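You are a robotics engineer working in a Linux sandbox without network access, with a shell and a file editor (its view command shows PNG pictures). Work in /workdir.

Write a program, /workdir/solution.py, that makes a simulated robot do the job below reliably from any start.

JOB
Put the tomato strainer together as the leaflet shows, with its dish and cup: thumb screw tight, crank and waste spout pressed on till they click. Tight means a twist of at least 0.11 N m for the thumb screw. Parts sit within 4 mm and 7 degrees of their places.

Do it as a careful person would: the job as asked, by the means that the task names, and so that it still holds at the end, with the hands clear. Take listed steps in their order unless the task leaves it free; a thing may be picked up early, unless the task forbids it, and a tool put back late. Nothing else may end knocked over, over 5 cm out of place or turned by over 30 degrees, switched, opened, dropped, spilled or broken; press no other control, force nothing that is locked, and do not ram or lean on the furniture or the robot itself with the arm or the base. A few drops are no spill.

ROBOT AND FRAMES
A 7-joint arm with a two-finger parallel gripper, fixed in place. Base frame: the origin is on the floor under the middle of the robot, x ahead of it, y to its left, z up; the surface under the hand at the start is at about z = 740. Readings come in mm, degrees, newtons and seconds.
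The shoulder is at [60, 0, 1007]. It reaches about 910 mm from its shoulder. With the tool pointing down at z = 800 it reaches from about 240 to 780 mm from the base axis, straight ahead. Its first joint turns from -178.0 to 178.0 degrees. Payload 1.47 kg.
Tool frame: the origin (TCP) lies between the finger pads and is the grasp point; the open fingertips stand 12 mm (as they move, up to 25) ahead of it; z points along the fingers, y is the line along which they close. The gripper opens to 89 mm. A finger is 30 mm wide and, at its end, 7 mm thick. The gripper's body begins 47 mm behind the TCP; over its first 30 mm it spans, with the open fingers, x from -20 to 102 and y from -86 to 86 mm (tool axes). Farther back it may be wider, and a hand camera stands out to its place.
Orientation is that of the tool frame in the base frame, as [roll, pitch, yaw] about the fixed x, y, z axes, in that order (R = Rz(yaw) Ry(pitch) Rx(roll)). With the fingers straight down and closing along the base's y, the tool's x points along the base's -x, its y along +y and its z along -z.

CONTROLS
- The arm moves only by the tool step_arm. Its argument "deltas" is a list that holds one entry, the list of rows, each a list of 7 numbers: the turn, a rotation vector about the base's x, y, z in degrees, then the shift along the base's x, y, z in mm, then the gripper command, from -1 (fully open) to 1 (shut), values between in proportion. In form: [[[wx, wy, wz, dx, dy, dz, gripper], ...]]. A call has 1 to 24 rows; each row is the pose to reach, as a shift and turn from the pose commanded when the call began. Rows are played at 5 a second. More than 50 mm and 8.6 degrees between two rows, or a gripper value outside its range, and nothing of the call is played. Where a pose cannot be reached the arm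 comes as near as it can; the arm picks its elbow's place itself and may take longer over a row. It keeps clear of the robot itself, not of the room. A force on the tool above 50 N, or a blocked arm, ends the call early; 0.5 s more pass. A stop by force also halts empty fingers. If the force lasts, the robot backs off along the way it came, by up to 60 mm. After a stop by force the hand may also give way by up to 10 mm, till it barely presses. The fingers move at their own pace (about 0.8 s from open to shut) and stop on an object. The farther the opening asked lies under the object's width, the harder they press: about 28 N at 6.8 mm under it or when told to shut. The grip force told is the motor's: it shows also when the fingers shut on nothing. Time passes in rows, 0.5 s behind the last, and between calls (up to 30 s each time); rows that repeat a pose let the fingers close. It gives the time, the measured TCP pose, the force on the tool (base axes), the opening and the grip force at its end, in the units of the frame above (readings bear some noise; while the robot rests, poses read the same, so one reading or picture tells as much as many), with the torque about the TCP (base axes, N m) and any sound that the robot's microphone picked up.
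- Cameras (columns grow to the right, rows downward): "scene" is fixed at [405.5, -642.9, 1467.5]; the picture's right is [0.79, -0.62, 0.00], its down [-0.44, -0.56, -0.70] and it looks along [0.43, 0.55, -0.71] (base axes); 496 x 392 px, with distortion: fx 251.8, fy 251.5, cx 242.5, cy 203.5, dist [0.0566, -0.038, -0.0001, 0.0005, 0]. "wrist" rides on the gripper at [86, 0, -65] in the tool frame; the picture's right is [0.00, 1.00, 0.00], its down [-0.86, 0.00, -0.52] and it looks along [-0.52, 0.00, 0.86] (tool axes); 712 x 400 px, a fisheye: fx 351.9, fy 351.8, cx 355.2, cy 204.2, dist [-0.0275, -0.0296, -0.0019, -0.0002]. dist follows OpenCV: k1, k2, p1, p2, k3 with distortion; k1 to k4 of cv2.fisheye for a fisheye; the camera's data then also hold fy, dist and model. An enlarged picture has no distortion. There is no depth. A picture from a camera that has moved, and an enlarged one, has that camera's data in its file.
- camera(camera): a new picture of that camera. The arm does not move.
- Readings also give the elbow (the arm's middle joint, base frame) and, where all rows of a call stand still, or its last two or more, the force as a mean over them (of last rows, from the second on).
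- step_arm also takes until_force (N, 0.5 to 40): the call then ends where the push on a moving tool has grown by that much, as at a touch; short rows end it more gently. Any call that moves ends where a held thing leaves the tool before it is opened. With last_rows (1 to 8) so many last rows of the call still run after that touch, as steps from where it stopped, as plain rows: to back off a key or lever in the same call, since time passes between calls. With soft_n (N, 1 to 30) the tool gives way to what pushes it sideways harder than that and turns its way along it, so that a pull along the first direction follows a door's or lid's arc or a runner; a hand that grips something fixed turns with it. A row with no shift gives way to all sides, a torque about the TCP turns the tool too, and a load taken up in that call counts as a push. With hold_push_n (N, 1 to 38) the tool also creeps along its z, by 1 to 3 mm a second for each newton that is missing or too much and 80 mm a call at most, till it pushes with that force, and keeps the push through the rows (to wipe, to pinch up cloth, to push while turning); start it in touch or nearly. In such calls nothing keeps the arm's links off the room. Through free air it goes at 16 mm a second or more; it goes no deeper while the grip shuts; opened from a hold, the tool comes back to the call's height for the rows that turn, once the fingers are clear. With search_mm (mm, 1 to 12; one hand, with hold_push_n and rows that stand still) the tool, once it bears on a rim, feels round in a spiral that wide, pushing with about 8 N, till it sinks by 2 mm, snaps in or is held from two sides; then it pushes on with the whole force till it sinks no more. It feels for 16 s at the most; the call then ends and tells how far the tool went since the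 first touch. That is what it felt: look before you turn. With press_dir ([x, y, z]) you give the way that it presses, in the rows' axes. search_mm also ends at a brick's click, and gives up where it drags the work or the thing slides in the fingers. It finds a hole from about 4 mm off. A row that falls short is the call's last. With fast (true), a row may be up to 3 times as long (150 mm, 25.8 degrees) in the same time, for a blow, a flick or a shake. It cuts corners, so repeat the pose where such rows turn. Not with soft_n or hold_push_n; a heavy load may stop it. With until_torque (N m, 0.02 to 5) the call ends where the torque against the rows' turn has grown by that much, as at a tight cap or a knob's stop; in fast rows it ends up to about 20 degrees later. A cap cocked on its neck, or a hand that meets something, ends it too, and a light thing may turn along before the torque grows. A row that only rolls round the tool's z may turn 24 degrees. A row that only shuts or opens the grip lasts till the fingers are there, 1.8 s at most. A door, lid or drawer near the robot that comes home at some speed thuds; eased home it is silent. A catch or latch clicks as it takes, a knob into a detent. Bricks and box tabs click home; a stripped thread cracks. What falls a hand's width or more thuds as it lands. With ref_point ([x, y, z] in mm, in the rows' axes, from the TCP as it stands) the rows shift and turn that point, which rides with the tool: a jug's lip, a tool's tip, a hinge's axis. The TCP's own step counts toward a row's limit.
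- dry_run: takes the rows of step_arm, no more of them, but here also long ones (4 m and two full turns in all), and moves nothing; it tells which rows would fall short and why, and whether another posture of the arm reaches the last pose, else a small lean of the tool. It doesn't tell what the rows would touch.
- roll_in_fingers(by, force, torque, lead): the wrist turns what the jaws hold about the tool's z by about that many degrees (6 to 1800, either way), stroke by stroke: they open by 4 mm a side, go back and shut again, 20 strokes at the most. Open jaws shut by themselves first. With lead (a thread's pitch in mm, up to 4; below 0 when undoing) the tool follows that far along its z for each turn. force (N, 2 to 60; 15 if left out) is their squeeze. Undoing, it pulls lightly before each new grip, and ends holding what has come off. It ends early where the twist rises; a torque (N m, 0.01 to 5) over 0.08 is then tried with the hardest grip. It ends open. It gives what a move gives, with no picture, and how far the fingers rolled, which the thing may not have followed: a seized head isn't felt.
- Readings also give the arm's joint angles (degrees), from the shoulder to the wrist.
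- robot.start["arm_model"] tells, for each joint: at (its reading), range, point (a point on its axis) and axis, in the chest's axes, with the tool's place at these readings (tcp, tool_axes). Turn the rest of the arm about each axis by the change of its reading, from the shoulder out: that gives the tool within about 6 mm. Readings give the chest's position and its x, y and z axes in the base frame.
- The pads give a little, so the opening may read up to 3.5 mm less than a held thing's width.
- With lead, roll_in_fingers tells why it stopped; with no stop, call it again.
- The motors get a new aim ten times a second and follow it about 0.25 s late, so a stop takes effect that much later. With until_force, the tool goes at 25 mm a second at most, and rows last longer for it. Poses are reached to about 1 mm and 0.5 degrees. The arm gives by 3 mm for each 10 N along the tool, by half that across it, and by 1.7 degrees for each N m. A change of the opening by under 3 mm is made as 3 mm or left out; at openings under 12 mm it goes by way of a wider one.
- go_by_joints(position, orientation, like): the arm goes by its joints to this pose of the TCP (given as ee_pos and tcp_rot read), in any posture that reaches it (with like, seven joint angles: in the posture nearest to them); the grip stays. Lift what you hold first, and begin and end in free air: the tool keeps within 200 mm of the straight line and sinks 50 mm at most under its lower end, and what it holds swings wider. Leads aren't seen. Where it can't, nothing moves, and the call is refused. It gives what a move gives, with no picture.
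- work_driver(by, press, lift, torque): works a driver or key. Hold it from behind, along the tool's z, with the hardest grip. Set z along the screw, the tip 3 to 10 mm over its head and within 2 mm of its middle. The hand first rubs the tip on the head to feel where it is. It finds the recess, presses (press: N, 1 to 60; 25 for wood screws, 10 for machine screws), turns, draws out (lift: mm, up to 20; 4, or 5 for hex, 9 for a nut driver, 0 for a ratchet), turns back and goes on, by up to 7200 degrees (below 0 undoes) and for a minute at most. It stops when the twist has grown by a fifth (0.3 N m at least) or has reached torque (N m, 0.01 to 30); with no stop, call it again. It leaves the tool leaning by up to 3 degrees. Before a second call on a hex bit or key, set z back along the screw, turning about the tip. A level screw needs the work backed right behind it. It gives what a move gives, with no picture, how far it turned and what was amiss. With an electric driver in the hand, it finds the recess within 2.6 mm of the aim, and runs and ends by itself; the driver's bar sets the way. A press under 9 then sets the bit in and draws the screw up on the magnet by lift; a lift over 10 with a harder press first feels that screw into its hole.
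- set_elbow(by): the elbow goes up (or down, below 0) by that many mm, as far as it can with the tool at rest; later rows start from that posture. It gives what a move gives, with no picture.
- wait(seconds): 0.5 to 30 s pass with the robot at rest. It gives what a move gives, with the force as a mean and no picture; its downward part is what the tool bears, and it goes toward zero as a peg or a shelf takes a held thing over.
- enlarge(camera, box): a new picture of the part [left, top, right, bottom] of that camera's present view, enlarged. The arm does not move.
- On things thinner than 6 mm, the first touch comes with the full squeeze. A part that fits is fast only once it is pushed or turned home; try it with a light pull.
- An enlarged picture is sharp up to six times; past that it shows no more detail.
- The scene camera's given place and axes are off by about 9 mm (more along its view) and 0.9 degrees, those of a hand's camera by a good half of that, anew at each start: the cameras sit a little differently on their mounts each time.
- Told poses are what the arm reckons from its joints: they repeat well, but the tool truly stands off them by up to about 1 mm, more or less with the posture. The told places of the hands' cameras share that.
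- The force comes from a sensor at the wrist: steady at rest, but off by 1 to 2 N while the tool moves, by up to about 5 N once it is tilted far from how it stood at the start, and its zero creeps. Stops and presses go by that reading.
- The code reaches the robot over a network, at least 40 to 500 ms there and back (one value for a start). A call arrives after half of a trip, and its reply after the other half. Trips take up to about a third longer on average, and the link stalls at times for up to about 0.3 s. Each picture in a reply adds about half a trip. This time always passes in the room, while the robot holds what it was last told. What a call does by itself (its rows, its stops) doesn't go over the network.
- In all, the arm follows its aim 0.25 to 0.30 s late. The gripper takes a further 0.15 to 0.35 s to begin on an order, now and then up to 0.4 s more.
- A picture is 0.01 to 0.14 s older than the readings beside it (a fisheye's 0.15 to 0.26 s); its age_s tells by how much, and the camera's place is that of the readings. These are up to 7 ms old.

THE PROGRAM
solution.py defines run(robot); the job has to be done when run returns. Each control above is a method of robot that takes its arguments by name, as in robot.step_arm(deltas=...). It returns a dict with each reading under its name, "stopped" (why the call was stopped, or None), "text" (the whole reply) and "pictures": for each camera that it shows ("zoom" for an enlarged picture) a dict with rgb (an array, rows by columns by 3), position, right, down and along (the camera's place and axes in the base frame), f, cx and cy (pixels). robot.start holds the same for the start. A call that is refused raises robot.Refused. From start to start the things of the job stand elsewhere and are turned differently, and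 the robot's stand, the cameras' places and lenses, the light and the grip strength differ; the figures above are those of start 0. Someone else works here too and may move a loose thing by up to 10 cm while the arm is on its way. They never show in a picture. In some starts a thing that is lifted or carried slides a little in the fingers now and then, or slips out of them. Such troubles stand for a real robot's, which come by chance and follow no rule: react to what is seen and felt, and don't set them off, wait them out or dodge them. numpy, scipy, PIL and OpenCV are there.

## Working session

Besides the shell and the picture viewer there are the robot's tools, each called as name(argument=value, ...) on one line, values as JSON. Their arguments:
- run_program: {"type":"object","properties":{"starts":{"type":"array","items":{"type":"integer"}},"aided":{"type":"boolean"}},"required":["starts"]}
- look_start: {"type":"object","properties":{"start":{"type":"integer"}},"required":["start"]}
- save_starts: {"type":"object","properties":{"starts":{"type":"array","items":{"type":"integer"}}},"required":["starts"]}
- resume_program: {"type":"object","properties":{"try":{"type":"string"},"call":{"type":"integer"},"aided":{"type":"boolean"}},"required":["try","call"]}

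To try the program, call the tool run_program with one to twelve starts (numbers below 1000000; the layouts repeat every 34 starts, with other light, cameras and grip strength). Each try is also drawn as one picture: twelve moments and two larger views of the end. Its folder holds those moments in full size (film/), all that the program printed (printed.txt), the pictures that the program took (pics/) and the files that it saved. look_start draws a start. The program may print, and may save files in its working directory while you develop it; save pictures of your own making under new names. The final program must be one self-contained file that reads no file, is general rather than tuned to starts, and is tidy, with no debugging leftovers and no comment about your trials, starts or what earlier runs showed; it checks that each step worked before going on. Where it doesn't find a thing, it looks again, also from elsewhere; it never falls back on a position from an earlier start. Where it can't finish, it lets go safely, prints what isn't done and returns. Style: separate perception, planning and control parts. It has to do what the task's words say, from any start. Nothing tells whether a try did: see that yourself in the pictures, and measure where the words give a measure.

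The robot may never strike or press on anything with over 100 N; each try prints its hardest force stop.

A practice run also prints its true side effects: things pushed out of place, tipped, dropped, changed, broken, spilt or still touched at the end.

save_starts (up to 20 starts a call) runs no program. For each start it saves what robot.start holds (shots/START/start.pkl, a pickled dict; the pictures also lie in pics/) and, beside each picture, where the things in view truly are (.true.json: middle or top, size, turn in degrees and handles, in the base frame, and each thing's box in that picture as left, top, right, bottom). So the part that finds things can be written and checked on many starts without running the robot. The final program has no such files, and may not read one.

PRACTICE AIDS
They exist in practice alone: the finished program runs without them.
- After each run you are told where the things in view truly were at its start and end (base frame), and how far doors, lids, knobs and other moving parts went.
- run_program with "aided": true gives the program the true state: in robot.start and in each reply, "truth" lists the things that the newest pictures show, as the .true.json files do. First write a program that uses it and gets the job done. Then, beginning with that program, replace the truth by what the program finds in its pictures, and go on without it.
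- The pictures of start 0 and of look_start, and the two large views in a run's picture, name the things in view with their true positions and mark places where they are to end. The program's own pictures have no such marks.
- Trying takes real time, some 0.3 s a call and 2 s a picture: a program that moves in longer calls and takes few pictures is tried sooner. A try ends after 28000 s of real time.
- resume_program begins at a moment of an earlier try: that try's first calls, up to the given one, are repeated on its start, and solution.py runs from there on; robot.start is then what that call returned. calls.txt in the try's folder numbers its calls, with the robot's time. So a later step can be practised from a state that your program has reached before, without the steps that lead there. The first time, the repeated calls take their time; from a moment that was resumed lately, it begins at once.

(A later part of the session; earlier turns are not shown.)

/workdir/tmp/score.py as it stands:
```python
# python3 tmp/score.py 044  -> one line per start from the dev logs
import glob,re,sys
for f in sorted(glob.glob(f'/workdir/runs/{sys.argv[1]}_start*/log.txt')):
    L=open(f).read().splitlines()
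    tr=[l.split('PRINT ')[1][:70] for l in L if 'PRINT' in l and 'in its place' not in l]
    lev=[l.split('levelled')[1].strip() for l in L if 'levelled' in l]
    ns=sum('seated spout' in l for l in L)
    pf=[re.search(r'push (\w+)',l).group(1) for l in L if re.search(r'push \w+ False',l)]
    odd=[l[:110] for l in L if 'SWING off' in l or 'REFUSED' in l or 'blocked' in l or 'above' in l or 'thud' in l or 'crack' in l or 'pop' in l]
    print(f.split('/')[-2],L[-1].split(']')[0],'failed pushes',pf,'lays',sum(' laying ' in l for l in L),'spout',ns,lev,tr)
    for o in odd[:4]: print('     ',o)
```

run_program(starts=[244,245,251,252,253,254,255,256,257,258,259,260], aided=true)

```text
start 244: the program ran to its end; ended at 936 s after 379 calls; force stops 0; side effects: strainer bushing on the floor; picture: runs/062_start244/film.png
truly, at the start (base frame, mm): pulp dish middle [575.0, -250.0, 761.0], turned -116.0 degrees; skins cup middle [597.0, -386.0, 766.0], turned 85.0 degrees; strainer auger middle [425.0, 5.0, 787.0], turned -87.0 degrees; strainer screen middle [435.0, -208.0, 786.0], turned -87.0 degrees; shaft bushing middle [418.0, 163.0, 786.0], turned -87.0 degrees; strainer hopper middle [720.0, 319.0, 784.0], turned 116.0 degrees; strainer plunger middle [459.0, 578.0, 804.0], turned 50.0 degrees; thumb screw middle [531.0, 188.0, 752.0], turned 20.0 degrees; strainer crank middle [561.0, 295.0, 751.0], turned 173.0 degrees; waste spout middle [441.0, -333.0, 786.0], turned -114.0 degrees; peg block middle [450.0, 422.0, 752.0], turned -90.0 degrees; drying rest middle [430.0, -91.0, 763.0], turned -87.0 degrees
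truly, at the end (base frame, mm): pulp dish middle [619.0, -4.0, 775.0], turned -90.0 degrees; skins cup middle [620.0, -93.0, 780.0], turned 61.0 degrees; strainer auger middle [620.0, 79.0, 844.0], turned -180.0 degrees; strainer screen middle [620.0, 14.0, 844.0], turned 108.0 degrees; strainer hopper middle [600.0, 449.0, 784.0], turned -134.0 degrees; strainer plunger middle [459.0, 578.0, 804.0], turned 50.0 degrees; thumb screw middle [620.0, 57.0, 888.0], turned 155.0 degrees; strainer crank middle [561.0, 295.0, 751.0], turned 173.0 degrees; waste spout middle [441.0, -333.0, 786.0], turned -166.0 degrees; drying rest middle [430.0, -91.0, 763.0], turned -87.0 degrees
Not done: bushing, crank, spout, hopper, plunger.

start 245: the program ran to its end; ended at 1458 s after 644 calls; force stops 0; side effects: none; picture: runs/062_start245/film.png
truly, at the start (base frame, mm): pulp dish middle [647.0, -261.0, 761.0], turned -136.0 degrees; skins cup middle [527.0, -444.0, 766.0], turned 66.0 degrees; strainer auger middle [480.0, -1.0, 787.0], turned -89.0 degrees; strainer screen middle [483.0, -214.0, 786.0], turned -89.0 degrees; shaft bushing middle [478.0, 157.0, 786.0], turned -90.0 degrees; strainer hopper middle [764.0, 126.0, 784.0], turned 18.0 degrees; strainer plunger middle [666.0, 270.0, 804.0], turned -69.0 degrees; thumb screw middle [646.0, 412.0, 752.0], turned -148.0 degrees; strainer crank middle [489.0, 292.0, 751.0], turned 161.0 degrees; waste spout middle [484.0, -339.0, 786.0], turned -116.0 degrees; drying rest middle [481.0, -97.0, 763.0], turned -89.0 degrees
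truly, at the end (base frame, mm): pulp dish middle [670.0, -5.0, 775.0], turned -90.0 degrees; skins cup middle [669.0, -92.0, 780.0], turned 62.0 degrees; strainer screen middle [670.0, 13.0, 844.0], turned 132.0 degrees; shaft bushing middle [670.0, 161.0, 844.0], turned 0.0 degrees; strainer hopper middle [670.0, 120.0, 923.0], turned 110.0 degrees; strainer plunger middle [669.0, 120.0, 941.0], turned 95.0 degrees; thumb screw middle [670.0, 57.0, 888.0], turned 157.0 degrees; strainer crank middle [671.0, 208.0, 810.0], turned 179.0 degrees; waste spout middle [670.0, -55.0, 844.0], turned 0.0 degrees; drying rest middle [482.0, -97.0, 763.0], turned -89.0 degrees
The strainer is put together.

start 251: the program ran to its end; ended at 1473 s after 636 calls; force stops 0; side effects: none; picture: runs/062_start251/film.png
truly, at the start (base frame, mm): pulp dish middle [609.0, -225.0, 761.0], turned -85.0 degrees; skins cup middle [672.0, -110.0, 766.0], turned -4.0 degrees; strainer auger middle [430.0, 223.0, 787.0], turned -93.0 degrees; strainer screen middle [418.0, 10.0, 786.0], turned -93.0 degrees; shaft bushing middle [439.0, 381.0, 786.0], turned -93.0 degrees; strainer hopper middle [628.0, 544.0, 784.0], turned -115.0 degrees; strainer plunger middle [405.0, 641.0, 808.0], turned -92.0 degrees; thumb screw middle [400.0, 743.0, 752.0], turned -55.0 degrees; strainer crank middle [451.0, 476.0, 751.0], turned -159.0 degrees; waste spout middle [411.0, -114.0, 786.0], turned -120.0 degrees; drying rest middle [425.0, 128.0, 763.0], turned -93.0 degrees
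truly, at the end (base frame, mm): pulp dish middle [570.0, 196.0, 775.0], turned -90.0 degrees; skins cup middle [571.0, 108.0, 780.0], turned 4.0 degrees; strainer screen middle [570.0, 213.0, 844.0], turned 2.0 degrees; strainer hopper middle [570.0, 319.0, 923.0], turned -130.0 degrees; strainer plunger middle [570.0, 319.0, 941.0], turned -133.0 degrees; thumb screw middle [570.0, 257.0, 888.0], turned -163.0 degrees; waste spout middle [571.0, 145.0, 843.0], turned 128.0 degrees; drying rest middle [425.0, 128.0, 763.0], turned -93.0 degrees
The strainer is put together.

start 252: the program ran to its end; ended at 1040 s after 466 calls; force stops 0; side effects: none; picture: runs/062_start252/film.png
truly, at the start (base frame, mm): pulp dish middle [644.0, -404.0, 761.0], turned -7.0 degrees; skins cup middle [584.0, -266.0, 766.0], turned 97.0 degrees; strainer auger middle [403.0, -101.0, 787.0], turned -93.0 degrees; strainer screen middle [393.0, -314.0, 786.0], turned -93.0 degrees; shaft bushing middle [411.0, 57.0, 786.0], turned -93.0 degrees; strainer hopper middle [681.0, 171.0, 784.0], turned 97.0 degrees; strainer plunger middle [708.0, 294.0, 804.0], turned -153.0 degrees; thumb screw middle [503.0, 205.0, 752.0], turned 72.0 degrees; strainer crank middle [400.0, 194.0, 751.0], turned -163.0 degrees; waste spout middle [387.0, -439.0, 786.0], turned -119.0 degrees; peg block middle [400.0, 372.0, 752.0], turned -90.0 degrees
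truly, at the end (base frame, mm): pulp dish middle [570.0, -55.0, 775.0], turned -90.0 degrees; skins cup middle [571.0, -143.0, 780.0], turned 10.0 degrees; strainer screen middle [570.0, -37.0, 844.0], turned 161.0 degrees; shaft bushing middle [570.0, 111.0, 844.0], turned 73.0 degrees; strainer hopper middle [570.0, 70.0, 923.0], turned 139.0 degrees; strainer plunger middle [570.0, 69.0, 941.0], turned 177.0 degrees; thumb screw middle [570.0, 7.0, 888.0], turned -115.0 degrees; strainer crank middle [571.0, 158.0, 810.0], turned 178.0 degrees; waste spout middle [570.0, -105.0, 844.0], turned 149.0 degrees; drying rest middle [399.0, -197.0, 763.0], turned -92.0 degrees
The strainer is put together.

start 253: the program ran to its end; ended at 941 s after 434 calls; force stops 0; side effects: none; picture: runs/062_start253/film.png
truly, at the start (base frame, mm): pulp dish middle [611.0, -227.0, 761.0], turned 132.0 degrees; skins cup middle [550.0, -97.0, 766.0], turned 114.0 degrees; strainer auger middle [409.0, 67.0, 787.0], turned -89.0 degrees; strainer screen middle [411.0, -147.0, 786.0], turned -89.0 degrees; shaft bushing middle [407.0, 225.0, 786.0], turned -89.0 degrees; strainer hopper middle [660.0, 361.0, 784.0], turned -2.0 degrees; strainer plunger middle [434.0, 576.0, 804.0], turned 121.0 degrees; thumb screw middle [495.0, 496.0, 752.0], turned 171.0 degrees; strainer crank middle [510.0, 336.0, 751.0], turned -173.0 degrees; waste spout middle [413.0, -272.0, 786.0], turned -116.0 degrees; drying rest middle [410.0, -29.0, 763.0], turned -89.0 degrees
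truly, at the end (base frame, mm): pulp dish middle [587.0, -215.0, 761.0], turned 60.0 degrees; skins cup middle [550.0, -276.0, 766.0], turned 124.0 degrees; strainer auger middle [409.0, 67.0, 787.0], turned -89.0 degrees; strainer screen middle [411.0, -147.0, 786.0], turned -89.0 degrees; shaft bushing middle [407.0, 225.0, 786.0], turned -89.0 degrees; strainer hopper middle [660.0, 361.0, 784.0], turned -2.0 degrees; strainer plunger middle [434.0, 576.0, 804.0], turned 121.0 degrees; thumb screw middle [495.0, 496.0, 752.0], turned 171.0 degrees; strainer crank middle [510.0, 336.0, 751.0], turned -173.0 degrees; waste spout middle [413.0, -272.0, 786.0], turned -116.0 degrees; drying rest middle [410.0, -29.0, 763.0], turned -89.0 degrees
Not done: cup, auger, screen, screw, bushing, crank, spout,

start 254: the program ran to its end; ended at 1140 s after 447 calls; force stops 0; side effects: none; picture: runs/062_start254/film.png
truly, at the start (base frame, mm): pulp dish middle [616.0, -339.0, 761.0], turned 175.0 degrees; skins cup middle [507.0, -299.0, 766.0], turned 35.0 degrees; strainer auger middle [411.0, 21.0, 787.0], turned -92.0 degrees; strainer screen middle [403.0, -192.0, 786.0], turned -92.0 degrees; shaft bushing middle [417.0, 179.0, 786.0], turned -92.0 degrees; strainer hopper middle [658.0, 279.0, 784.0], turned -48.0 degrees; strainer plunger middle [524.0, 313.0, 804.0], turned 25.0 degrees; thumb screw middle [493.0, 398.0, 752.0], turned -29.0 degrees; strainer crank middle [384.0, 287.0, 751.0], turned 169.0 degrees; waste spout middle [399.0, -317.0, 786.0], turned -119.0 degrees; drying rest middle [408.0, -74.0, 763.0], turned -92.0 degrees
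truly, at the end (base frame, mm): pulp dish middle [570.0, 45.0, 775.0], turned 90.0 degrees; skins cup middle [570.0, -43.0, 780.0], turned 27.0 degrees; strainer screen middle [570.0, 63.0, 844.0], turned 93.0 degrees; strainer hopper middle [570.0, 169.0, 923.0], turned 87.0 degrees; strainer plunger middle [571.0, 169.0, 941.0], turned 21.0 degrees; thumb screw middle [570.0, 107.0, 888.0], turned -44.0 degrees; strainer crank middle [570.0, 258.0, 810.0], turned 24.0 degrees; waste spout middle [570.0, -5.0, 844.0], turned 156.0 degrees; drying rest middle [408.0, -75.0, 763.0], turned -92.0 degrees; tomato strainer leaflet middle [816.0, -105.0, 873.0], turned -88.0 degrees
The strainer is put together.

start 255: the program ran to its end; ended at 1548 s after 642 calls; force stops 0; side effects: none; picture: runs/062_start255/film.png
truly, at the start (base frame, mm): pulp dish middle [621.0, -132.0, 761.0], turned -9.0 degrees; skins cup middle [683.0, -322.0, 766.0], turned -80.0 degrees; strainer auger middle [493.0, 42.0, 787.0], turned -87.0 degrees; strainer screen middle [506.0, -171.0, 786.0], turned -86.0 degrees; shaft bushing middle [483.0, 200.0, 786.0], turned -87.0 degrees; strainer hopper middle [814.0, 411.0, 784.0], turned 72.0 degrees; strainer plunger middle [464.0, 423.0, 804.0], turned -141.0 degrees; thumb screw middle [644.0, 339.0, 752.0], turned 149.0 degrees; strainer crank middle [512.0, 313.0, 751.0], turned 172.0 degrees; waste spout middle [514.0, -296.0, 786.0], turned -113.0 degrees; peg block middle [500.0, 522.0, 752.0], turned -90.0 degrees
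truly, at the end (base frame, mm): pulp dish middle [672.0, 96.0, 775.0], turned -90.0 degrees; skins cup middle [670.0, 8.0, 780.0], turned -131.0 degrees; strainer screen middle [670.0, 113.0, 844.0], turned 162.0 degrees; shaft bushing middle [670.0, 261.0, 844.0], turned 180.0 degrees; strainer hopper middle [671.0, 220.0, 923.0], turned 25.0 degrees; strainer plunger middle [671.0, 220.0, 941.0], turned -142.0 degrees; thumb screw middle [670.0, 157.0, 888.0], turned -87.0 degrees; strainer crank middle [672.0, 308.0, 810.0], turned -180.0 degrees; waste spout middle [670.0, 45.0, 844.0], turned 57.0 degrees; drying rest middle [498.0, -54.0, 763.0], turned -86.0 degrees
The strainer is put together.

start 256: the program ran to its end; ended at 1500 s after 680 calls; force stops 1, the hardest at 62 N; side effects: none; picture: runs/062_start256/film.png
truly, at the start (base frame, mm): pulp dish middle [556.0, -249.0, 761.0], turned 171.0 degrees; skins cup middle [568.0, -47.0, 766.0], turned 118.0 degrees; strainer auger middle [405.0, 88.0, 787.0], turned -98.0 degrees; strainer screen middle [377.0, -123.0, 786.0], turned -97.0 degrees; shaft bushing middle [425.0, 245.0, 786.0], turned -98.0 degrees; strainer hopper middle [637.0, 643.0, 784.0], turned 142.0 degrees; strainer plunger middle [740.0, 406.0, 804.0], turned -105.0 degrees; thumb screw middle [516.0, 366.0, 752.0], turned 0.0 degrees; strainer crank middle [509.0, 454.0, 751.0], turned -156.0 degrees; waste spout middle [361.0, -247.0, 786.0], turned -124.0 degrees; peg block middle [400.0, 572.0, 752.0], turned -90.0 degrees
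truly, at the end (base frame, mm): pulp dish middle [570.0, 147.0, 775.0], turned 90.0 degrees; skins cup middle [571.0, 58.0, 780.0], turned -141.0 degrees; strainer screen middle [570.0, 163.0, 844.0], turned 0.0 degrees; strainer hopper middle [570.0, 270.0, 923.0], turned 36.0 degrees; strainer plunger middle [570.0, 270.0, 941.0], turned -100.0 degrees; thumb screw middle [570.0, 207.0, 888.0], turned -57.0 degrees; strainer crank middle [569.0, 358.0, 810.0], turned 1.0 degrees; waste spout middle [570.0, 95.0, 844.0], turned 0.0 degrees; drying rest middle [393.0, -7.0, 763.0], turned -97.0 degrees; tomato strainer leaflet middle [783.0, -109.0, 873.0], turned -92.0 degrees
The strainer is put together.

start 257: the program ran to its end; ended at 1279 s after 588 calls; force stops 0; side effects: none; picture: runs/062_start257/film.png
truly, at the start (base frame, mm): pulp dish middle [635.0, -181.0, 761.0], turned 25.0 degrees; skins cup middle [675.0, 191.0, 766.0], turned -88.0 degrees; strainer auger middle [408.0, 87.0, 787.0], turned -88.0 degrees; strainer screen middle [417.0, -126.0, 786.0], turned -88.0 degrees; shaft bushing middle [402.0, 245.0, 786.0], turned -88.0 degrees; strainer hopper middle [705.0, 535.0, 784.0], turned -105.0 degrees; strainer plunger middle [544.0, 617.0, 804.0], turned 33.0 degrees; thumb screw middle [499.0, 427.0, 752.0], turned -177.0 degrees; strainer crank middle [386.0, 340.0, 751.0], turned 167.0 degrees; waste spout middle [422.0, -251.0, 786.0], turned -114.0 degrees; peg block middle [400.0, 522.0, 752.0], turned -90.0 degrees
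truly, at the end (base frame, mm): pulp dish middle [569.0, 96.0, 775.0], turned -90.0 degrees; skins cup middle [570.0, 8.0, 780.0], turned 0.0 degrees; strainer screen middle [571.0, 113.0, 844.0], turned 36.0 degrees; shaft bushing middle [570.0, 262.0, 844.0], turned 6.0 degrees; strainer hopper middle [570.0, 220.0, 923.0], turned 33.0 degrees; strainer plunger middle [570.0, 220.0, 941.0], turned 64.0 degrees; thumb screw middle [570.0, 157.0, 888.0], turned 138.0 degrees; strainer crank middle [570.0, 308.0, 810.0], turned 174.0 degrees; waste spout middle [572.0, 45.0, 843.0], turned 1.0 degrees; drying rest middle [412.0, -9.0, 763.0], turned -88.0 degrees
The strainer is put together.

start 258: the program ran to its end; ended at 1124 s after 504 calls; force stops 0; side effects: none; picture: runs/062_start258/film.png
truly, at the start (base frame, mm): pulp dish middle [681.0, -332.0, 761.0], turned 58.0 degrees; skins cup middle [674.0, -179.0, 766.0], turned 3.0 degrees; strainer auger middle [498.0, 104.0, 787.0], turned -94.0 degrees; strainer screen middle [484.0, -109.0, 786.0], turned -94.0 degrees; shaft bushing middle [508.0, 261.0, 786.0], turned -94.0 degrees; strainer hopper middle [754.0, 403.0, 784.0], turned 176.0 degrees; strainer plunger middle [585.0, 225.0, 804.0], turned -15.0 degrees; thumb screw middle [451.0, 551.0, 752.0], turned 55.0 degrees; strainer crank middle [520.0, 357.0, 751.0], turned -162.0 degrees; waste spout middle [476.0, -234.0, 786.0], turned -120.0 degrees; drying rest middle [491.0, 8.0, 763.0], turned -94.0 degrees
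truly, at the end (base frame, mm): pulp dish middle [670.0, 97.0, 775.0], turned 90.0 degrees; skins cup middle [670.0, 7.0, 780.0], turned 55.0 degrees; strainer screen middle [670.0, 113.0, 844.0], turned 67.0 degrees; shaft bushing middle [670.0, 261.0, 844.0], turned 179.0 degrees; strainer hopper middle [671.0, 220.0, 923.0], turned -175.0 degrees; strainer plunger middle [670.0, 219.0, 941.0], turned -101.0 degrees; thumb screw middle [670.0, 157.0, 888.0], turned -101.0 degrees; strainer crank middle [671.0, 308.0, 810.0], turned 178.0 degrees; waste spout middle [671.0, 45.0, 844.0], turned 21.0 degrees; drying rest middle [491.0, 8.0, 763.0], turned -94.0 degrees
The strainer is put together.

start 259: the program ran to its end; ended at 1285 s after 571 calls; force stops 0; side effects: none; picture: runs/062_start259/film.png
truly, at the start (base frame, mm): pulp dish middle [606.0, -243.0, 761.0], turned 155.0 degrees; skins cup middle [625.0, -107.0, 766.0], turned -52.0 degrees; strainer auger middle [394.0, 45.0, 787.0], turned -90.0 degrees; strainer screen middle [396.0, -168.0, 786.0], turned -90.0 degrees; shaft bushing middle [394.0, 203.0, 786.0], turned -90.0 degrees; strainer hopper middle [764.0, 354.0, 784.0], turned -5.0 degrees; strainer plunger middle [488.0, 417.0, 804.0], turned 110.0 degrees; thumb screw middle [463.0, 613.0, 752.0], turned 75.0 degrees; strainer crank middle [394.0, 317.0, 751.0], turned -173.0 degrees; waste spout middle [396.0, -293.0, 786.0], turned -116.0 degrees; drying rest middle [395.0, -51.0, 763.0], turned -90.0 degrees
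truly, at the end (base frame, mm): pulp dish middle [570.0, 96.0, 775.0], turned 90.0 degrees; skins cup middle [570.0, 8.0, 780.0], turned 23.0 degrees; strainer screen middle [570.0, 113.0, 844.0], turned 179.0 degrees; strainer hopper middle [570.0, 219.0, 923.0], turned -82.0 degrees; strainer plunger middle [570.0, 219.0, 941.0], turned 29.0 degrees; thumb screw middle [570.0, 157.0, 888.0], turned -58.0 degrees; strainer crank middle [571.0, 308.0, 810.0], turned 179.0 degrees; waste spout middle [570.0, 45.0, 843.0], turned 179.0 degrees; drying rest middle [395.0, -51.0, 763.0], turned -90.0 degrees; tomato strainer leaflet middle [824.0, -97.0, 873.0], turned -98.0 degrees
The strainer is put together.

start 260: the program ran to its end; ended at 858 s after 358 calls; force stops 0; side effects: strainer screen on the floor; picture: runs/062_start260/film.png
truly, at the start (base frame, mm): pulp dish middle [691.0, -155.0, 761.0], turned -7.0 degrees; skins cup middle [583.0, -217.0, 766.0], turned -43.0 degrees; strainer auger middle [440.0, 144.0, 787.0], turned -96.0 degrees; strainer screen middle [417.0, -68.0, 786.0], turned -96.0 degrees; shaft bushing middle [457.0, 301.0, 786.0], turned -96.0 degrees; strainer hopper middle [625.0, 509.0, 784.0], turned 170.0 degrees; strainer plunger middle [560.0, 401.0, 804.0], turned -76.0 degrees; thumb screw middle [652.0, 351.0, 752.0], turned -106.0 degrees; strainer crank middle [475.0, 408.0, 751.0], turned -180.0 degrees; waste spout middle [403.0, -193.0, 786.0], turned -123.0 degrees; drying rest middle [429.0, 48.0, 763.0], turned -96.0 degrees
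truly, at the end (base frame, mm): pulp dish middle [620.0, 146.0, 775.0], turned -90.0 degrees; skins cup middle [620.0, 58.0, 780.0], turned 88.0 degrees; strainer auger middle [620.0, 229.0, 844.0], turned -8.0 degrees; strainer screen middle [74.0, -282.0, 39.0], turned -143.0 degrees; shaft bushing middle [457.0, 301.0, 786.0], turned -168.0 degrees; strainer hopper middle [625.0, 509.0, 784.0], turned 170.0 degrees; strainer plunger middle [560.0, 401.0, 804.0], turned -76.0 degrees; thumb screw middle [652.0, 351.0, 752.0], turned -106.0 degrees; strainer crank middle [475.0, 408.0, 751.0], turned -180.0 degrees; waste spout middle [404.0, -193.0, 786.0], turned -9.0 degrees; drying rest middle [430.0, 48.0, 763.0], turned -96.0 degrees
Not done: screen, screw, bushing, crank, spout, hopper, plun
```

```bash
cd /workdir; python3 tmp/score.py 062 | cut -c1-700; for s in 244 260; do echo == $s; grep -E "DROP|carry" runs/062_start$s/log.txt | tail -4 | cut -c1-200; done; grep -h "DROP" runs/062_start*/log.txt | wc -l
```

```text
062_start244 [379 935s failed pushes [] lays 2 spout 0 [] ['Trouble with the screw: the screw slipped out of the fingers.', 'Trouble with the hopper: the hopper slipped out of the fingers.', 'Trouble with the bushing: the bushing slipped out of the fingers.', 'Trouble with the bushing: the bushing is not to be seen.', 'Trouble with the bushing: the bushing is not to be seen.', 'Not done: bushing, crank, spout, hopper, plunger.']
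      [274 715s]    step_arm None ['heard: thud'] F [ 1.1  0.3 -0.2] gap 40.0
      [275 716s]    wait None ['heard: thud'] F [1.  0.3 0. ] gap 40.0
      [276 718s]    step_arm None ['heard: thud'] F [ 0.9  0.2 -0.2] gap 28.1
062_start245 [644 1458s failed pushes [] lays 5 spout 2 ['True [ 0.4  0.1 -1. ]'] ['Trouble with the plunger: the plunger slipped out of the fingers.', 'Trouble with the bushing: the bushing slipped out of the fingers.', 'Trouble with the crank: the crank slipped out of the fingers.', 'Trouble with the crank: the crank slipped out of the fingers.', 'Trouble with the spout: the spout slipped out of the fingers.', 'Trouble with the hopper: the hopper is not where it was.', 'The strainer is put together.']
      [354 892s]    step_arm None ['heard: thud'] F [-0.1 -0.1  0.4] gap 16.8
062_start251 [636 1472s failed pushes [] lays 4 spout 2 ['True [ 0.9  0.2 -2.4]'] ['Trouble with the cup: the cup slipped out of the fingers.', 'Trouble with the screen: the screen slipped out of the fingers.', 'Trouble with the screw: the plunger is in the way.', 'Trouble with the screw: the screw slipped out of the fingers.', 'Trouble with the bushing: the bushing slipped out of the fingers.', 'Trouble with the bushing: the hopper is in the way.', 'Trouble with the hopper: the fingers missed the hopper.', 'The strainer is put together.']
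      [369 898s]    step_arm None ['heard: thud'] F [ 0.3 -0.4  0.8] gap 39.9
062_start252 [466 1040s failed pushes [] lays 2 spout 2 ['True [ 0.9  0.1 -2.1]'] ['Trouble with the dish: the dish slipped out of the fingers.', 'Trouble with the cup: the cup slipped out of the fingers.', 'Trouble with the screw: the screw slipped out of the fingers.', 'The strainer is put together.']
      [195 366s]    step_arm None ['heard: thud'] F [0.6 0.7 0. ] gap 35.1
062_start253 [434 940s failed pushes ['cup', 'cup', 'cup', 'cup', 'cup', 'cup', 'cup', 'cup', 'cup', 'cup', 'cup', 'cup', 'cup', 'cup', 'cup', 'cup', 'cup', 'cup', 'cup', 'cup', 'cup', 'cup', 'cup', 'cup', 'cup', 'cup', 'cup', 'cup', 'cup', 'cup', 'cup', 'cup', 'cup', 'cup', 'cup', 'cup', 'cup', 'cup', 'cup', 'cup', 'cup', 'cup'] lays 7 spout 0 [] ['Trouble with the cup: the cup slipped out of the fingers.', 'Not done: cup, auger, screen, screw, bushing, crank, spout, hopper, pl']
062_start254 [447 1140s failed pushes [] lays 3 spout 2 ['True [ 0.7 -0.  -0.7]'] ['Trouble with the screen: the screen slipped out of the fingers.', 'Trouble with the screw: the arm was stopped on its way: stopped in row', 'Trouble with the plunger: the plunger slipped out of the fingers.', 'The strainer is put together.']
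      [165 368s]    step_arm stopped in row 6: the arm was blocked (arm near the robot's body); the commanded pose i
      [165 368s] PRINT Trouble with the screw: the arm was stopped on its way: stopped in row 6: the arm was blocked
062_start255 [642 1548s failed pushes [] lays 4 spout 2 ['True [ 0.6 -0.1 -0.7]'] ['Trouble with the dish: the dish slipped out of the fingers.', 'Trouble with the auger: the auger slipped out of the fingers.', 'Trouble with the hopper: the hopper slipped out of the fingers.', 'Trouble with the plunger: the plunger slipped out of the fingers.', 'Trouble with the plunger: the hopper is in the way.', 'Trouble with the hopper: the hopper is not where it was.', 'The strainer is put together.']
      [454 1100s]    step_arm None ['heard: thud'] F [-0.1 -1.  -0.7] gap 45.0
      [505 1249s]    step_arm stopped in row 6: the held thing left the tool; the commanded pose is now the measured
062_start256 [679 1500s failed pushes [] lays 1 spout 9 ['True [ 1.2  1.2 -0.7]'] ['Trouble with the cup: the cup slipped out of the fingers.', 'Trouble with the screen: the screen slipped out of the fingers.', 'Trouble with the bushing: the bushing slipped out of the fingers.', 'Trouble with the spout: the arm was stopped on its way: the force on t', 'The strainer is put together.']
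      [271 675s]    SWING off [ 535.  370. 1027.] lean 51>54 face 52 got [ 535.  370. 1027.] lean 51>54 face 52 [ 36
      [283 694s]    step_arm None ['heard: thud'] F [-0.5  0.  -0.2] gap 39.9
      [532 1210s]    SWING off [524.  89. 943.] lean 20>-0 face -0 got [563. 180. 921.] lean 46>8 face -19 [ 30.   8
      [563 1275s] REFUSED go_by_joints it found no way there; nothing moved [477. 132. 955.] [ 79.  13. -28. 138.  9
062_start257 [588 1279s failed pushes [] lays 3 spout 2 ['True [ 0.7 -0.1 -0.7]'] ['Trouble with the cup: the cup slipped out of the fingers.', 'Trouble with the screw: the screw slipped out of the fingers.', 'Trouble with the screw: the plunger is in the way.', 'Trouble with the spout: the spout slipped out of the fingers.', 'Trouble with the hopper: the hopper slipped out of the fingers.', 'The strainer is put together.']
      [459 1024s]    step_arm None ['heard: thud'] F [-0.8  0.  -0.3] gap 16.7
062_start258 [504 1124s failed pushes [] lays 2 spout 2 ['True [ 0.7  0.8 -0.9]'] ['Trouble with the dish: the dish slipped out of the fingers.', 'Trouble with the cup: the cup slipped out of the fingers.', 'Trouble with the bushing: the bushing slipped out of the fingers.', 'Trouble with the plunger: the plunger slipped out of the fingers.', 'The strainer is put together.']
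062_start259 [571 1285s failed pushes [] lays 1 spout 4 ['True [ 1.1 -0.2 -2.4]'] ['Trouble with the dish: the dish slipped out of the fingers.', 'Trouble with the screen: the screen slipped out of the fingers.', 'Trouble with the spout: the spout slipped out of the fingers.', 'Trouble with the plunger: the plunger slipped out of the fingers.', 'The strainer is put together.']
      [497 1139s]    step_arm None ['heard: thud'] F [ 0.4 -0.1 -0.2] gap 41.3
062_start260 [358 858s failed pushes [] lays 0 spout 0 [] ['Trouble with the dish: the dish slipped out of the fingers.', 'Trouble with the screen: the screen slipped out of the fingers.', 'Trouble with the screen: the screen is not to be seen.', 'Trouble with the screen: the screen is not to be seen.', 'Not done: screen, screw, bushing, crank, spout, hopper, plunger.']
      [151 286s]    step_arm None ['heard: thud, thud'] F [-0.6 -0.5 -0.2] gap 0.0
== 244
[222 601s] DROP hopper at [600. 450. 824.] h40 out -100 aside 331
[249 660s]    carry line [587. 489.] h29 > [582. 489.] h47 > [600. 450.] h40
[269 708s]    carry line [417. 162.] h74 > [494. 202.] h67 > [620. 209.] h134
[274 715s] DROP bushing at [620. 209. 845.] h89 out 48 aside 0
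== 260
[96 167s]    carry line [ 582. -217.] h30 > [658. -45.] h37 > [620.  58.] h64
[120 206s]    carry line [440. 144.] h72 > [518. 110.] h131 > [620.  68.] h131
[148 281s]    carry line [417. -68.] h65 > [500. -86.] h51 > [620.  47.] h125
[149 283s] DROP screen at [501. -87. 816.] h51 out 252 aside 119
34
```

```bash
cd /workdir && grep -vE "   lying|   held" runs/062_start253/log.txt | cut -c1-190 | sed -n 3,90p
```

```text
[33 45s]    spotted leaflet:4 rest:18 block:2 hopper:2 dish:2 cup:1 auger:1 screen:1 plunger:2 spout:1 crank:2 bushing:1 screw:1
[33 45s] STEP fit dish cpu 26
[33 45s]   grasp dish cost 11  #1 [ 649. -191.  782.] lean 0>0 face -48
[38 72s]   grasp dish cost 11  #1 [ 649. -192.  782.] lean 1>91 face -48
[42 80s]   took dish gap 2.9 25.2
[44 81s]    carry line [ 610. -227.] h28 > [ 610. -167.] h93 > [570.  96.] h59
[48 88s]    stand from here [ 0.1 -0.3 -0.1]
[52 96s]   push dish True short by -0.4 [623.  95. 797.] lean 1>-93 face -90 F [-0.2 -0.8  2.6] gap 2.9 j [ 10.  32.   0. 103.  -0.  45. 100.]
[56 100s]    seated dish q=0.98 offsets [-0.4  1.2  0.5] in stand [123.5   1.2  13.6] err [-0.   0.4 -0.3] (true [571.0, 96.0, 775.0] 90.0/0)
[56 100s] PRINT The dish is in its place.
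[56 100s] STEP fit cup cpu 30
[56 100s]   grasp cup cost 6  #0 [550. -96. 791.] lean 0>0 face 13
[62 112s]   grasp cup cost 8  #0 [550. -97. 791.] lean 0>115 face 14
[66 120s]   took cup gap 54.5 28.0
[68 121s]    carry line [550. -97.] h30 > [570.   8.] h64
[69 124s] DROP cup at [570.   8. 830.] h63 out 50 aside 0
[71 127s] PRINT Trouble with the cup: the cup slipped out of the fingers.
[71 127s]  search cup [570.2   7.7 803.7] 2
[83 146s]    anyhow cup q=0.97 z [0.0, 0.0, 1.0] err [-0.4  0.6 -0.2] (true [563.0, 24.0, 786.0] 114.0/0)
[83 146s]    confirm cup [570.2   7.7 803.7] True
[83 146s]   grasp cup cost 8  #0 [563.  25. 811.] lean 0>-158 face -5
[88 163s]   grasp cup cost 10  #0 [562.  24. 811.] lean 0>82 face -6
[92 175s]   took cup gap 56.9 27.6
[94 176s]    TRUTH moved dish [571.0, 97.0, 775.0] -> [575.0, 92.0, 800.0] 84.0 5
[94 176s]    carry line [562.  23.] h46 > [590. -22.] h36 > [570.   8.] h64
[98 188s]    TRUTH moved dish [575.0, 92.0, 800.0] -> [510.0, 46.0, 818.0] 151.0 3
[98 188s]    stand from here [-0.1 -0.1  0. ]
[102 202s]    step_arm stopped in row 16: force  [] F [ 0.  -0.8  0.4] gap 55.7
[102 202s]   push cup False short by 9.3 [571.  11. 807.] lean 3>168 face 61 F [ 0.  -0.8  0.4] gap 55.7 j [ -8.  22.   9. 115.  -3.  47. -58.]
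[107 211s]    step_arm stopped in row 16: force  [] F [ 0.1 -0.9  0.3] gap 55.7
[107 211s]   push cup False short by 9.4 [571.  11. 807.] lean 3>169 face 61 F [ 0.1 -0.9  0.3] gap 55.7 j [ -8.  21.   9. 115.  -3.  46. -58.]
[112 220s]    step_arm stopped in row 17: force  [] F [ 0.  -1.2  0.2] gap 55.7
[112 220s]   push cup False short by 9.4 [572.  11. 807.] lean 3>169 face 61 F [ 0.  -1.2  0.2] gap 55.7 j [ -8.  22.   9. 115.  -3.  47. -58.]
[117 229s]    step_arm stopped in row 16: force  [] F [-0.5 -0.6  0.7] gap 55.7
[117 229s]   push cup False short by 9.6 [569.  11. 807.] lean 3>169 face 61 F [-0.5 -0.6  0.7] gap 55.7 j [ -8.  21.   9. 115.  -3.  46. -58.]
[122 238s]    step_arm stopped in row 15: force  [] F [-0.2 -0.6  0.4] gap 55.7
[122 238s]   push cup False short by 9.4 [571.  13. 807.] lean 3>169 face 61 F [-0.2 -0.6  0.4] gap 55.7 j [ -8.  21.   9. 115.  -3.  46. -58.]
[127 247s]    step_arm stopped in row 16: force  [] F [ 0.  -0.8  0.3] gap 55.7
[127 247s]   push cup False short by 9.2 [571.  10. 807.] lean 3>169 face 61 F [ 0.  -0.8  0.3] gap 55.7 j [ -8.  22.   9. 115.  -3.  47. -58.]
[129 250s]   laying cup [ 553. -275.  793.] lean 3>95 face -14
[129 250s]    carry line [570.   6.] h64 > [ 550. -275.] h40
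[132 266s]    step_arm stopped in row 11: force  [] F [ 0.3 -0.5 -0.5] gap 55.7
[134 269s]   grasp cup cost 7  #1 [ 550. -275.  791.] lean 1>26 face -30
[138 274s]    TRUTH moved dish [511.0, 49.0, 820.0] -> [575.0, -208.0, 761.0] 76.0 0
[138 274s]   grasp cup cost 9  #0 [ 549. -277.  791.] lean 0>98 face -31
[142 287s]   took cup gap 57.1 27.3
[144 288s]    TRUTH moved dish [575.0, -208.0, 761.0] -> [584.0, -218.0, 786.0] 58.0 4
[144 288s]    carry line [ 547. -278.] h26 > [570.   8.] h64
[147 299s]    TRUTH moved dish [584.0, -218.0, 786.0] -> [631.0, 43.0, 824.0] 30.0 3
[147 299s]    stand from here [ 0.1  0.2 -0.4]
[151 313s]    step_arm stopped in row 21: force  [] F [-0.2 -0.4  0.7] gap 56.4
[151 313s]   push cup False short by 4.7 [573.   5. 807.] lean 2>43 face -60 F [-0.2 -0.4  0.7] gap 56.4 j [  8.  20.  -8. 120.   7.  39.  55.]
[156 323s]    step_arm stopped in row 19: force  [] F [-0.4 -0.3  0.1] gap 56.4
[156 323s]   push cup False short by 4.6 [573.   5. 807.] lean 2>43 face -60 F [-0.4 -0.3  0.1] gap 56.4 j [  8.  20.  -8. 120.   7.  39.  55.]
[161 333s]    step_arm stopped in row 19: force  [] F [-0.3 -0.3  0.3] gap 56.4
[161 333s]   push cup False short by 4.9 [574.   5. 807.] lean 2>43 face -60 F [-0.3 -0.3  0.3] gap 56.4 j [  8.  20.  -8. 119.   7.  40.  55.]
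[166 343s]    step_arm stopped in row 19: force  [] F [-0.5 -0.3  1.1] gap 56.4
[166 343s]   push cup False short by 4.9 [572.   5. 807.] lean 2>43 face -60 F [-0.5 -0.3  1.1] gap 56.4 j [  8.  20.  -8. 120.   7.  40.  55.]
[171 352s]    step_arm stopped in row 20: force  [] F [-0.2 -0.3  0.6] gap 56.4
[171 352s]   push cup False short by 4.4 [573.   6. 806.] lean 2>43 face -60 F [-0.2 -0.3  0.6] gap 56.4 j [  8.  20.  -8. 120.   7.  39.  55.]
[176 362s]    step_arm stopped in row 19: force  [] F [-0.5 -0.3  0.5] gap 56.4
[176 362s]   push cup False short by 4.3 [573.   4. 806.] lean 2>43 face -60 F [-0.5 -0.3  0.5] gap 56.4 j [  8.  20.  -8. 120.   7.  39.  54.]
[178 366s]   laying cup [ 554. -276.  793.] lean 2>72 face -30
[178 366s]    carry line [570.   7.] h64 > [ 550. -275.] h40
[181 382s]    step_arm stopped in row 14: force  [] F [-0.3 -0.5  0.1] gap 56.4
[183 385s]   grasp cup cost 6  #1 [ 550. -276.  791.] lean 0>42 face -30
[187 390s]    TRUTH moved dish [633.0, 41.0, 825.0] -> [589.0, -216.0, 761.0] 60.0 0
[187 390s]   grasp cup cost 6  #0 [ 550. -276.  791.] lean 0>74 face -29
[191 403s]   took cup gap 56.4 27.6
[193 404s]    TRUTH moved dish [589.0, -216.0, 761.0] -> [587.0, -218.0, 787.0] 61.0 3
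[193 404s]    carry line [ 549. -278.] h28 > [570.   8.] h64
[196 416s]    TRUTH moved dish [587.0, -218.0, 787.0] -> [511.0, 46.0, 824.0] 150.0 3
[196 416s]    stand from here [ 0.1  0.1 -0. ]
[200 424s]    step_arm stopped in row 20: force  [] F [ 0.3 -0.5  0.7] gap 55.9
[200 424s]   push cup False short by 4.3 [569.   8. 806.] lean 2>159 face 60 F [ 0.3 -0.5  0.7] gap 55.9 j [ -8.  22.   8. 116.  -3.  44. -58.]
[205 434s]    step_arm stopped in row 20: force  [] F [ 0.1 -0.7  0.9] gap 55.9
[205 434s]   push cup False short by 4.3 [569.   8. 806.] lean 2>159 face 60 F [ 0.1 -0.7  0.9] gap 55.9 j [ -8.  21.   8. 117.  -3.  44. -57.]
[210 443s]    step_arm stopped in row 20: force  [] F [-0.3 -0.5  0.9] gap 55.9
[210 443s]   push cup False short by 4.4 [570.   8. 806.] lean 2>159 face 60 F [-0.3 -0.5  0.9] gap 55.9 j [ -8.  22.   9. 116.  -3.  44. -58.]
[215 453s]    step_arm stopped in row 20: force  [] F [-0.1 -0.6  0.4] gap 55.9
[215 453s]   push cup False short by 4.4 [568.   8. 806.] lean 2>159 face 60 F [-0.1 -0.6  0.4] gap 55.9 j [ -8.  21.   9. 117.  -3.  44. -57.]
[220 463s]    step_arm stopped in row 20: force  [] F [-0.1 -0.6  1.1] gap 55.9
[220 463s]   push cup False short by 4.3 [569.  10. 806.] lean 2>159 face 60 F [-0.1 -0.6  1.1] gap 55.9 j [ -8.  22.   9. 116.  -3.  44. -57.]
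[225 473s]    step_arm stopped in row 20: force  [] F [-0.2 -0.5  1. ] gap 55.9
[225 473s]   push cup False short by 4.5 [569.   7. 806.] lean 2>159 face 60 F [-0.2 -0.5  1. ] gap 55.9 j [ -8.  21.   9. 117.  -3.  44. -58.]
[227 476s]   laying cup [ 550. -274.  792.] lean 2>70 face -30
[227 476s]    carry line [570.   7.] h63 > [ 550. -275.] h40
[230 493s]    step_arm stopped in row 14: force  [] F [ 0.2 -0.7 -0.2] gap 55.9
```

```bash
cd /workdir && grep -vE "   lying|   held" runs/062_start256/log.txt | awk -F'[][ ]' '$2>=420 && $2<=620' | cut -c1-260; sed -n 528,534p runs/062_start256/calls.txt | cut -c1-300
```

```text
[423 990s]    step_arm stopped in row 18: force  [] F [ 0.4  1.4 -0.9] gap 0.0
[433 1006s]    seated spout q=0.83 offsets [3.3 0.5 0.4] in stand [152.3   1.4 102.7] err [ 0.2 -3.  -0.8] (true [571.0, 95.0, 843.0] 140.0/91)
[433 1006s]   grasp spout cost 17  #0 [571.  90. 860.] lean 1>90 face -90
[437 1014s]   grasp spout cost 17  #0 [571.  92. 861.] lean 1>90 face -90
[440 1021s]   took spout gap 35.9 28.2
[448 1041s]    step_arm stopped in row 17: force  [] F [-0.2  0.7 -0.5] gap 0.0
[459 1062s]    seated spout q=0.88 offsets [1.2 1.2 0.7] in stand [150.2   0.9 102.2] err [-0.3 -0.9 -1.3] (true [571.0, 95.0, 843.0] 5.0/91)
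[459 1062s]   grasp spout cost 16  #0 [571.  92. 860.] lean 1>90 face -90
[463 1068s]   grasp spout cost 17  #0 [571.  92. 861.] lean 1>90 face -90
[466 1075s]   took spout gap 35.3 27.3
[474 1095s]    step_arm stopped in row 17: force  [] F [-0.3  0.9 -0.5] gap 0.0
[484 1111s]    seated spout q=0.83 offsets [4.3 1.2 1.2] in stand [153.3   0.7 102.8] err [-0.7 -2.9  0.9] (true [571.0, 94.0, 841.0] 4.0/91)
[484 1111s]   grasp spout cost 18  #0 [570.  89. 860.] lean 2>90 face -90
[488 1118s]   grasp spout cost 18  #0 [571.  91. 859.] lean 2>90 face -90
[491 1126s]   took spout gap 35.3 27.9
[499 1146s]    step_arm stopped in row 19: force  [] F [-0.2  0.3 -0.4] gap 0.0
[509 1161s]    seated spout q=0.83 offsets [3.3 1.  0.9] in stand [152.2   0.9 102.5] err [-0.5 -2.9 -1. ] (true [571.0, 95.0, 843.0] 2.0/91)
[509 1161s]   grasp spout cost 16  #0 [571.  90. 860.] lean 1>90 face -90
[513 1169s]   grasp spout cost 17  #0 [571.  92. 861.] lean 1>90 face -90
[516 1176s]   took spout gap 35.9 27.7
[524 1196s]    step_arm stopped in row 17: force  [] F [-0.5  1.  -0.6] gap 0.0
[532 1210s]    go_by_joints the force on the tool passed its limit at 62 N (the readings are from after the stop); the commanded pose is now the measured one [] F [-1.  -4.  -0.6] gap 0.0
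[532 1210s]    SWING off [524.  89. 943.] lean 20>-0 face -0 got [563. 180. 921.] lean 46>8 face -19 [ 30.   8.   6. 137.  71. -22. -23.] wanted [  3. -10.   9. 138.  -5.  32.  16.]
[532 1210s] PRINT Trouble with the spout: the arm was stopped on its way: the force on the tool passed its limit at 62 N (the readings are from after the stop); the commanded pose is now the measured one.
[533 1211s]    SHORT [563. 180. 951.] lean 46>8 face -19 got [562. 184. 951.] lean 46>9 face -19 [ 32.   6.   5. 129.  98. -21. -50.] clock: 1211.1 ee_pos: [562.5, 184.0, 950.9] tcp_rot: [-153.9, -39.7, -28.8] ft_force: [-0.4, 0.7, -1.9] wrist_torque: [-0.01, 
[536 1221s]    step_arm stopped in row 17: force  [] F [-0.5  0.9 -0.1] gap 0.0
[546 1237s]    seated spout q=0.82 offsets [3.4 1.3 0.8] in stand [152.4   0.4 103.1] err [ 0.1 -3.1 -0.3] (true [570.0, 95.0, 843.0] 1.0/91)
[546 1237s]   grasp spout cost 16  #0 [570.  90. 861.] lean 1>90 face -90
[550 1245s]   grasp spout cost 16  #0 [570.  92. 861.] lean 1>90 face -90
[553 1252s]   took spout gap 34.9 27.9
[561 1272s]    step_arm stopped in row 19: force  [] F [-0.5  0.6 -0.2] gap 0.0
[563 1275s] REFUSED go_by_joints it found no way there; nothing moved [477. 132. 955.] [ 79.  13. -28. 138.  99. -53. -36.] from [571. 374. 922.] [ 32.  35.   6.  76.  -4.  70. -51.]
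[571 1291s]    seated spout q=0.91 offsets [2.7 2.8 0.7] in stand [151.7   1.1 100.3] err [-0.5 -1.4 -1.2] (true [572.0, 94.0, 841.0] 2.0/92)
[571 1291s]   grasp spout cost 18  #0 [572.  90. 858.] lean 1>91 face -89
[575 1297s]   grasp spout cost 19  #0 [572.  91. 859.] lean 2>91 face -89
[578 1304s]   took spout gap 35.7 27.6
[586 1326s]    step_arm stopped in row 18: force  [] F [-0.5  0.9 -0.5] gap 0.0
[596 1341s]    seated spout q=0.82 offsets [3.9 1.  0.4] in stand [152.9   2.  102.3] err [ 0.1 -2.6 -0.3] (true [572.0, 94.0, 842.0] 1.0/91)
[596 1341s]   grasp spout cost 18  #0 [572.  89. 860.] lean 1>91 face -89
[600 1349s]   grasp spout cost 19  #0 [572.  91. 860.] lean 1>91 face -89
[603 1356s]   took spout gap 35.7 28.0
[611 1376s]    step_arm stopped in row 18: force  [] F [-0.3  1.4 -0.4] gap 0.0
528 1204.5 s step_arm
529 1205.7 s wait
530 1205.8 s enlarge
531 1207.8 s step_arm
532 1209.7 s go_by_joints
533 1211.1 s step_arm
534 1214.0 s go_by_joints
```

```bash
cd /workdir && grep -vE "   lying|   held" runs/062_start254/log.txt | awk -F'[][ ]' '$2>=155 && $2<=185' | cut -c1-260; sed -n 160,167p runs/062_start254/calls.txt | cut -c1-300; cat src/30_paths.py; grep -h "blocked\|arm was stopped" runs/0[45]*/log.txt runs/06*/log.txt | grep PRINT | cut -c1-150
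```

```text
[155 345s]    SHORT [570.  58. 919.] lean 1>-100 face -90 got [570.  63. 920.] lean 0>-90 face -90 [  1.  11.   6. 111.  -2.  58.  98.] clock: 344.6 ee_pos: [570.3, 62.8, 919.5] tcp_rot: [-180.0, -0.1, -89.7] ft_force: [0.2, -0.2, 0.3] wrist_torque: [0.04, 0.0
[157 346s]    seated screen q=0.73 offsets [0.6 0.5 2.1] in stand [ 50.6  -0.2 104.8] err [-0.3 -0.1  0.1] (true [571.0, 64.0, 843.0] 74.0/92)
[157 346s] PRINT The screen is in its place.
[157 346s] STEP keep dish cpu 79
[159 349s]    seated dish q=0.83 offsets [-0.9  1.1  1.5] in stand [125.1   0.8  13.1] err [ 0.6 -0.5 -0.7] (true [570.0, 45.0, 775.0] 90.0/0)
[159 349s] STEP keep cup cpu 80
[163 358s]    seated cup q=0.93 offsets [-1.5  2.   0.3] in stand [212.6   2.   12.5] err [ 2.1 -0.2 -1.2] (true [570.0, -43.0, 780.0] 27.0/0)
[163 358s] STEP fit screw cpu 81
[163 358s]   grasp screw cost 38  #7 [482. 403. 770.] lean 15>-21 face -21
[165 368s]    step_arm stopped in row 6: the arm was blocked (arm near the robot's body); the commanded pose is now the measured one [] F [ 0.2 -1.1 -0.5] gap 44.9
[165 368s] PRINT Trouble with the screw: the arm was stopped on its way: stopped in row 6: the arm was blocked (arm near the robot's body); the commanded pose is now the measured one.
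[165 368s]   grasp screw cost 49  #1 [477. 405. 770.] lean 45>-21 face -21
[170 380s]   grasp screw cost 53  #1 [477. 407. 770.] lean 45>-29 face -29
[174 389s]   took screw gap 24.8 27.7
[176 390s]    carry line [493. 398.] h30 > [565. 402.] h131 > [592. 214.] h179 > [570. 107.] h179
[181 402s]    stand from here [-0.1  0.3 -0. ]
160 355.1 s step_arm
161 357.1 s step_arm
162 358.5 s wait
163 358.8 s enlarge
164 364.5 s step_arm
165 367.6 s step_arm
166 373.6 s go_by_joints
167 376.2 s go_by_joints
# =============================================================================
# Planning: paths
# =============================================================================

def lean_and_facing(T):
    """A tool pose's swing away from straight down, and its facing, counted so that the last joint can follow."""
    lean = shortest_turn(-Z, T[:3, 2])
    outward = heading(T[:3, 3] - WRIST_TO_TCP[2] * T[:3, 2] - SHOULDER)
    return lean, outward + wrapped(heading(rot(-lean) @ T[:3, 0]) - outward)


AS_LENGTH = np.array([1, 1, 1, 4, 4, 4])


def coordinates(T):
    """A tool pose's position, lean and facing."""
    lean, facing = lean_and_facing(T)
    return np.r_[T[:3, 3], lean[:2], facing]


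def path_through(poses, stride, turn=7.5):
    """Poses along straight lines through the given ones, at most a stride and a turn apart."""
    path = []
    for a, b in zip(poses, poses[1:]):
        (lean_a, facing_a), (lean_b, facing_b) = lean_and_facing(a), lean_and_facing(b)
        if abs(wrapped(facing_b - facing_a)) < 20:
            facing_b = facing_a + wrapped(facing_b - facing_a)
        sweep = np.hypot(norm(lean_b - lean_a), facing_b - facing_a) * 1.1
        count = int(max(norm(b[:3, 3] - a[:3, 3]) / stride, sweep / turn)) + 1
        for t in np.arange(1, count + 1) / count:
            path.append(pose(a[:3, 3] + t * (b[:3, 3] - a[:3, 3]),
                             rot(lean_a + t * (lean_b - lean_a)) @ tool_axes(facing_a + t * (facing_b - facing_a))))
    return path


def evenly(start, end):
    """Joint angles from the one set to the other, in steps that move the tool little."""
    return np.linspace(start, end, int(np.abs((end - start) * (3, 3, 2, 2, 1, 1, 0.7)).max() / 7) + 3)


def breaks_in(points):
    """Where to cut a bent way, so that no piece strays far from a straight line or sags under its ends."""
    aside = np.linalg.norm(points[:, None] - np.linspace(points[0], points[-1], 20), axis=2).min(1).max()
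    if aside < 120 and points[:, 2].min() > points[[0, -1], 2].min() - 25:
        return [len(points) - 1]
    half = len(points) // 2
    return breaks_in(points[:half + 1]) + [half + i for i in breaks_in(points[half:])]


def coarse_first(steps):
    return steps[4::8] + steps[::8] + steps[2::4] + steps[1::2]


def cheapest_chain(costs):
    """The stations from the first to the second by the cheapest links; empty if they aren't linked."""
    before, chain = dijkstra(costs, indices=0, return_predecessors=True)[1], [1]
    while chain[0] > 0:
        chain.insert(0, int(before[chain[0]]))
    return tuple(chain) if chain[0] == 0 else ()


[572 1290s] PRINT Trouble with the crank: the arm was stopped on its way: stopped in row 3: the arm was blocked; the commanded pose is now the measure
[598 1447s] PRINT Trouble with the spout: the arm was stopped on its way: stopped in row 1: the held thing left the tool; the commanded pose is now th
[62 98s] PRINT Trouble with the cup: the arm was stopped on its way: stopped in row 7: the held thing left the tool; the commanded pose is now the mea
[386 921s] PRINT Trouble with the plunger: the arm was stopped on its way: stopped in row 12: the held thing left the tool; the commanded pose is now 
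[205 562s] PRINT Trouble with the hopper: the arm was stopped on its way: stopped in row 5: the held thing left the tool; the commanded pose is now th
[388 975s] PRINT Trouble with the dish: the arm was stopped on its way: stopped in row 4: the arm was blocked (arm near the robot's body); the command
[165 368s] PRINT Trouble with the screw: the arm was stopped on its way: stopped in row 6: the arm was blocked (arm near the robot's body); the comman
[532 1210s] PRINT Trouble with the spout: the arm was stopped on its way: the force on the tool passed its limit at 62 N (the readings are from after 
```

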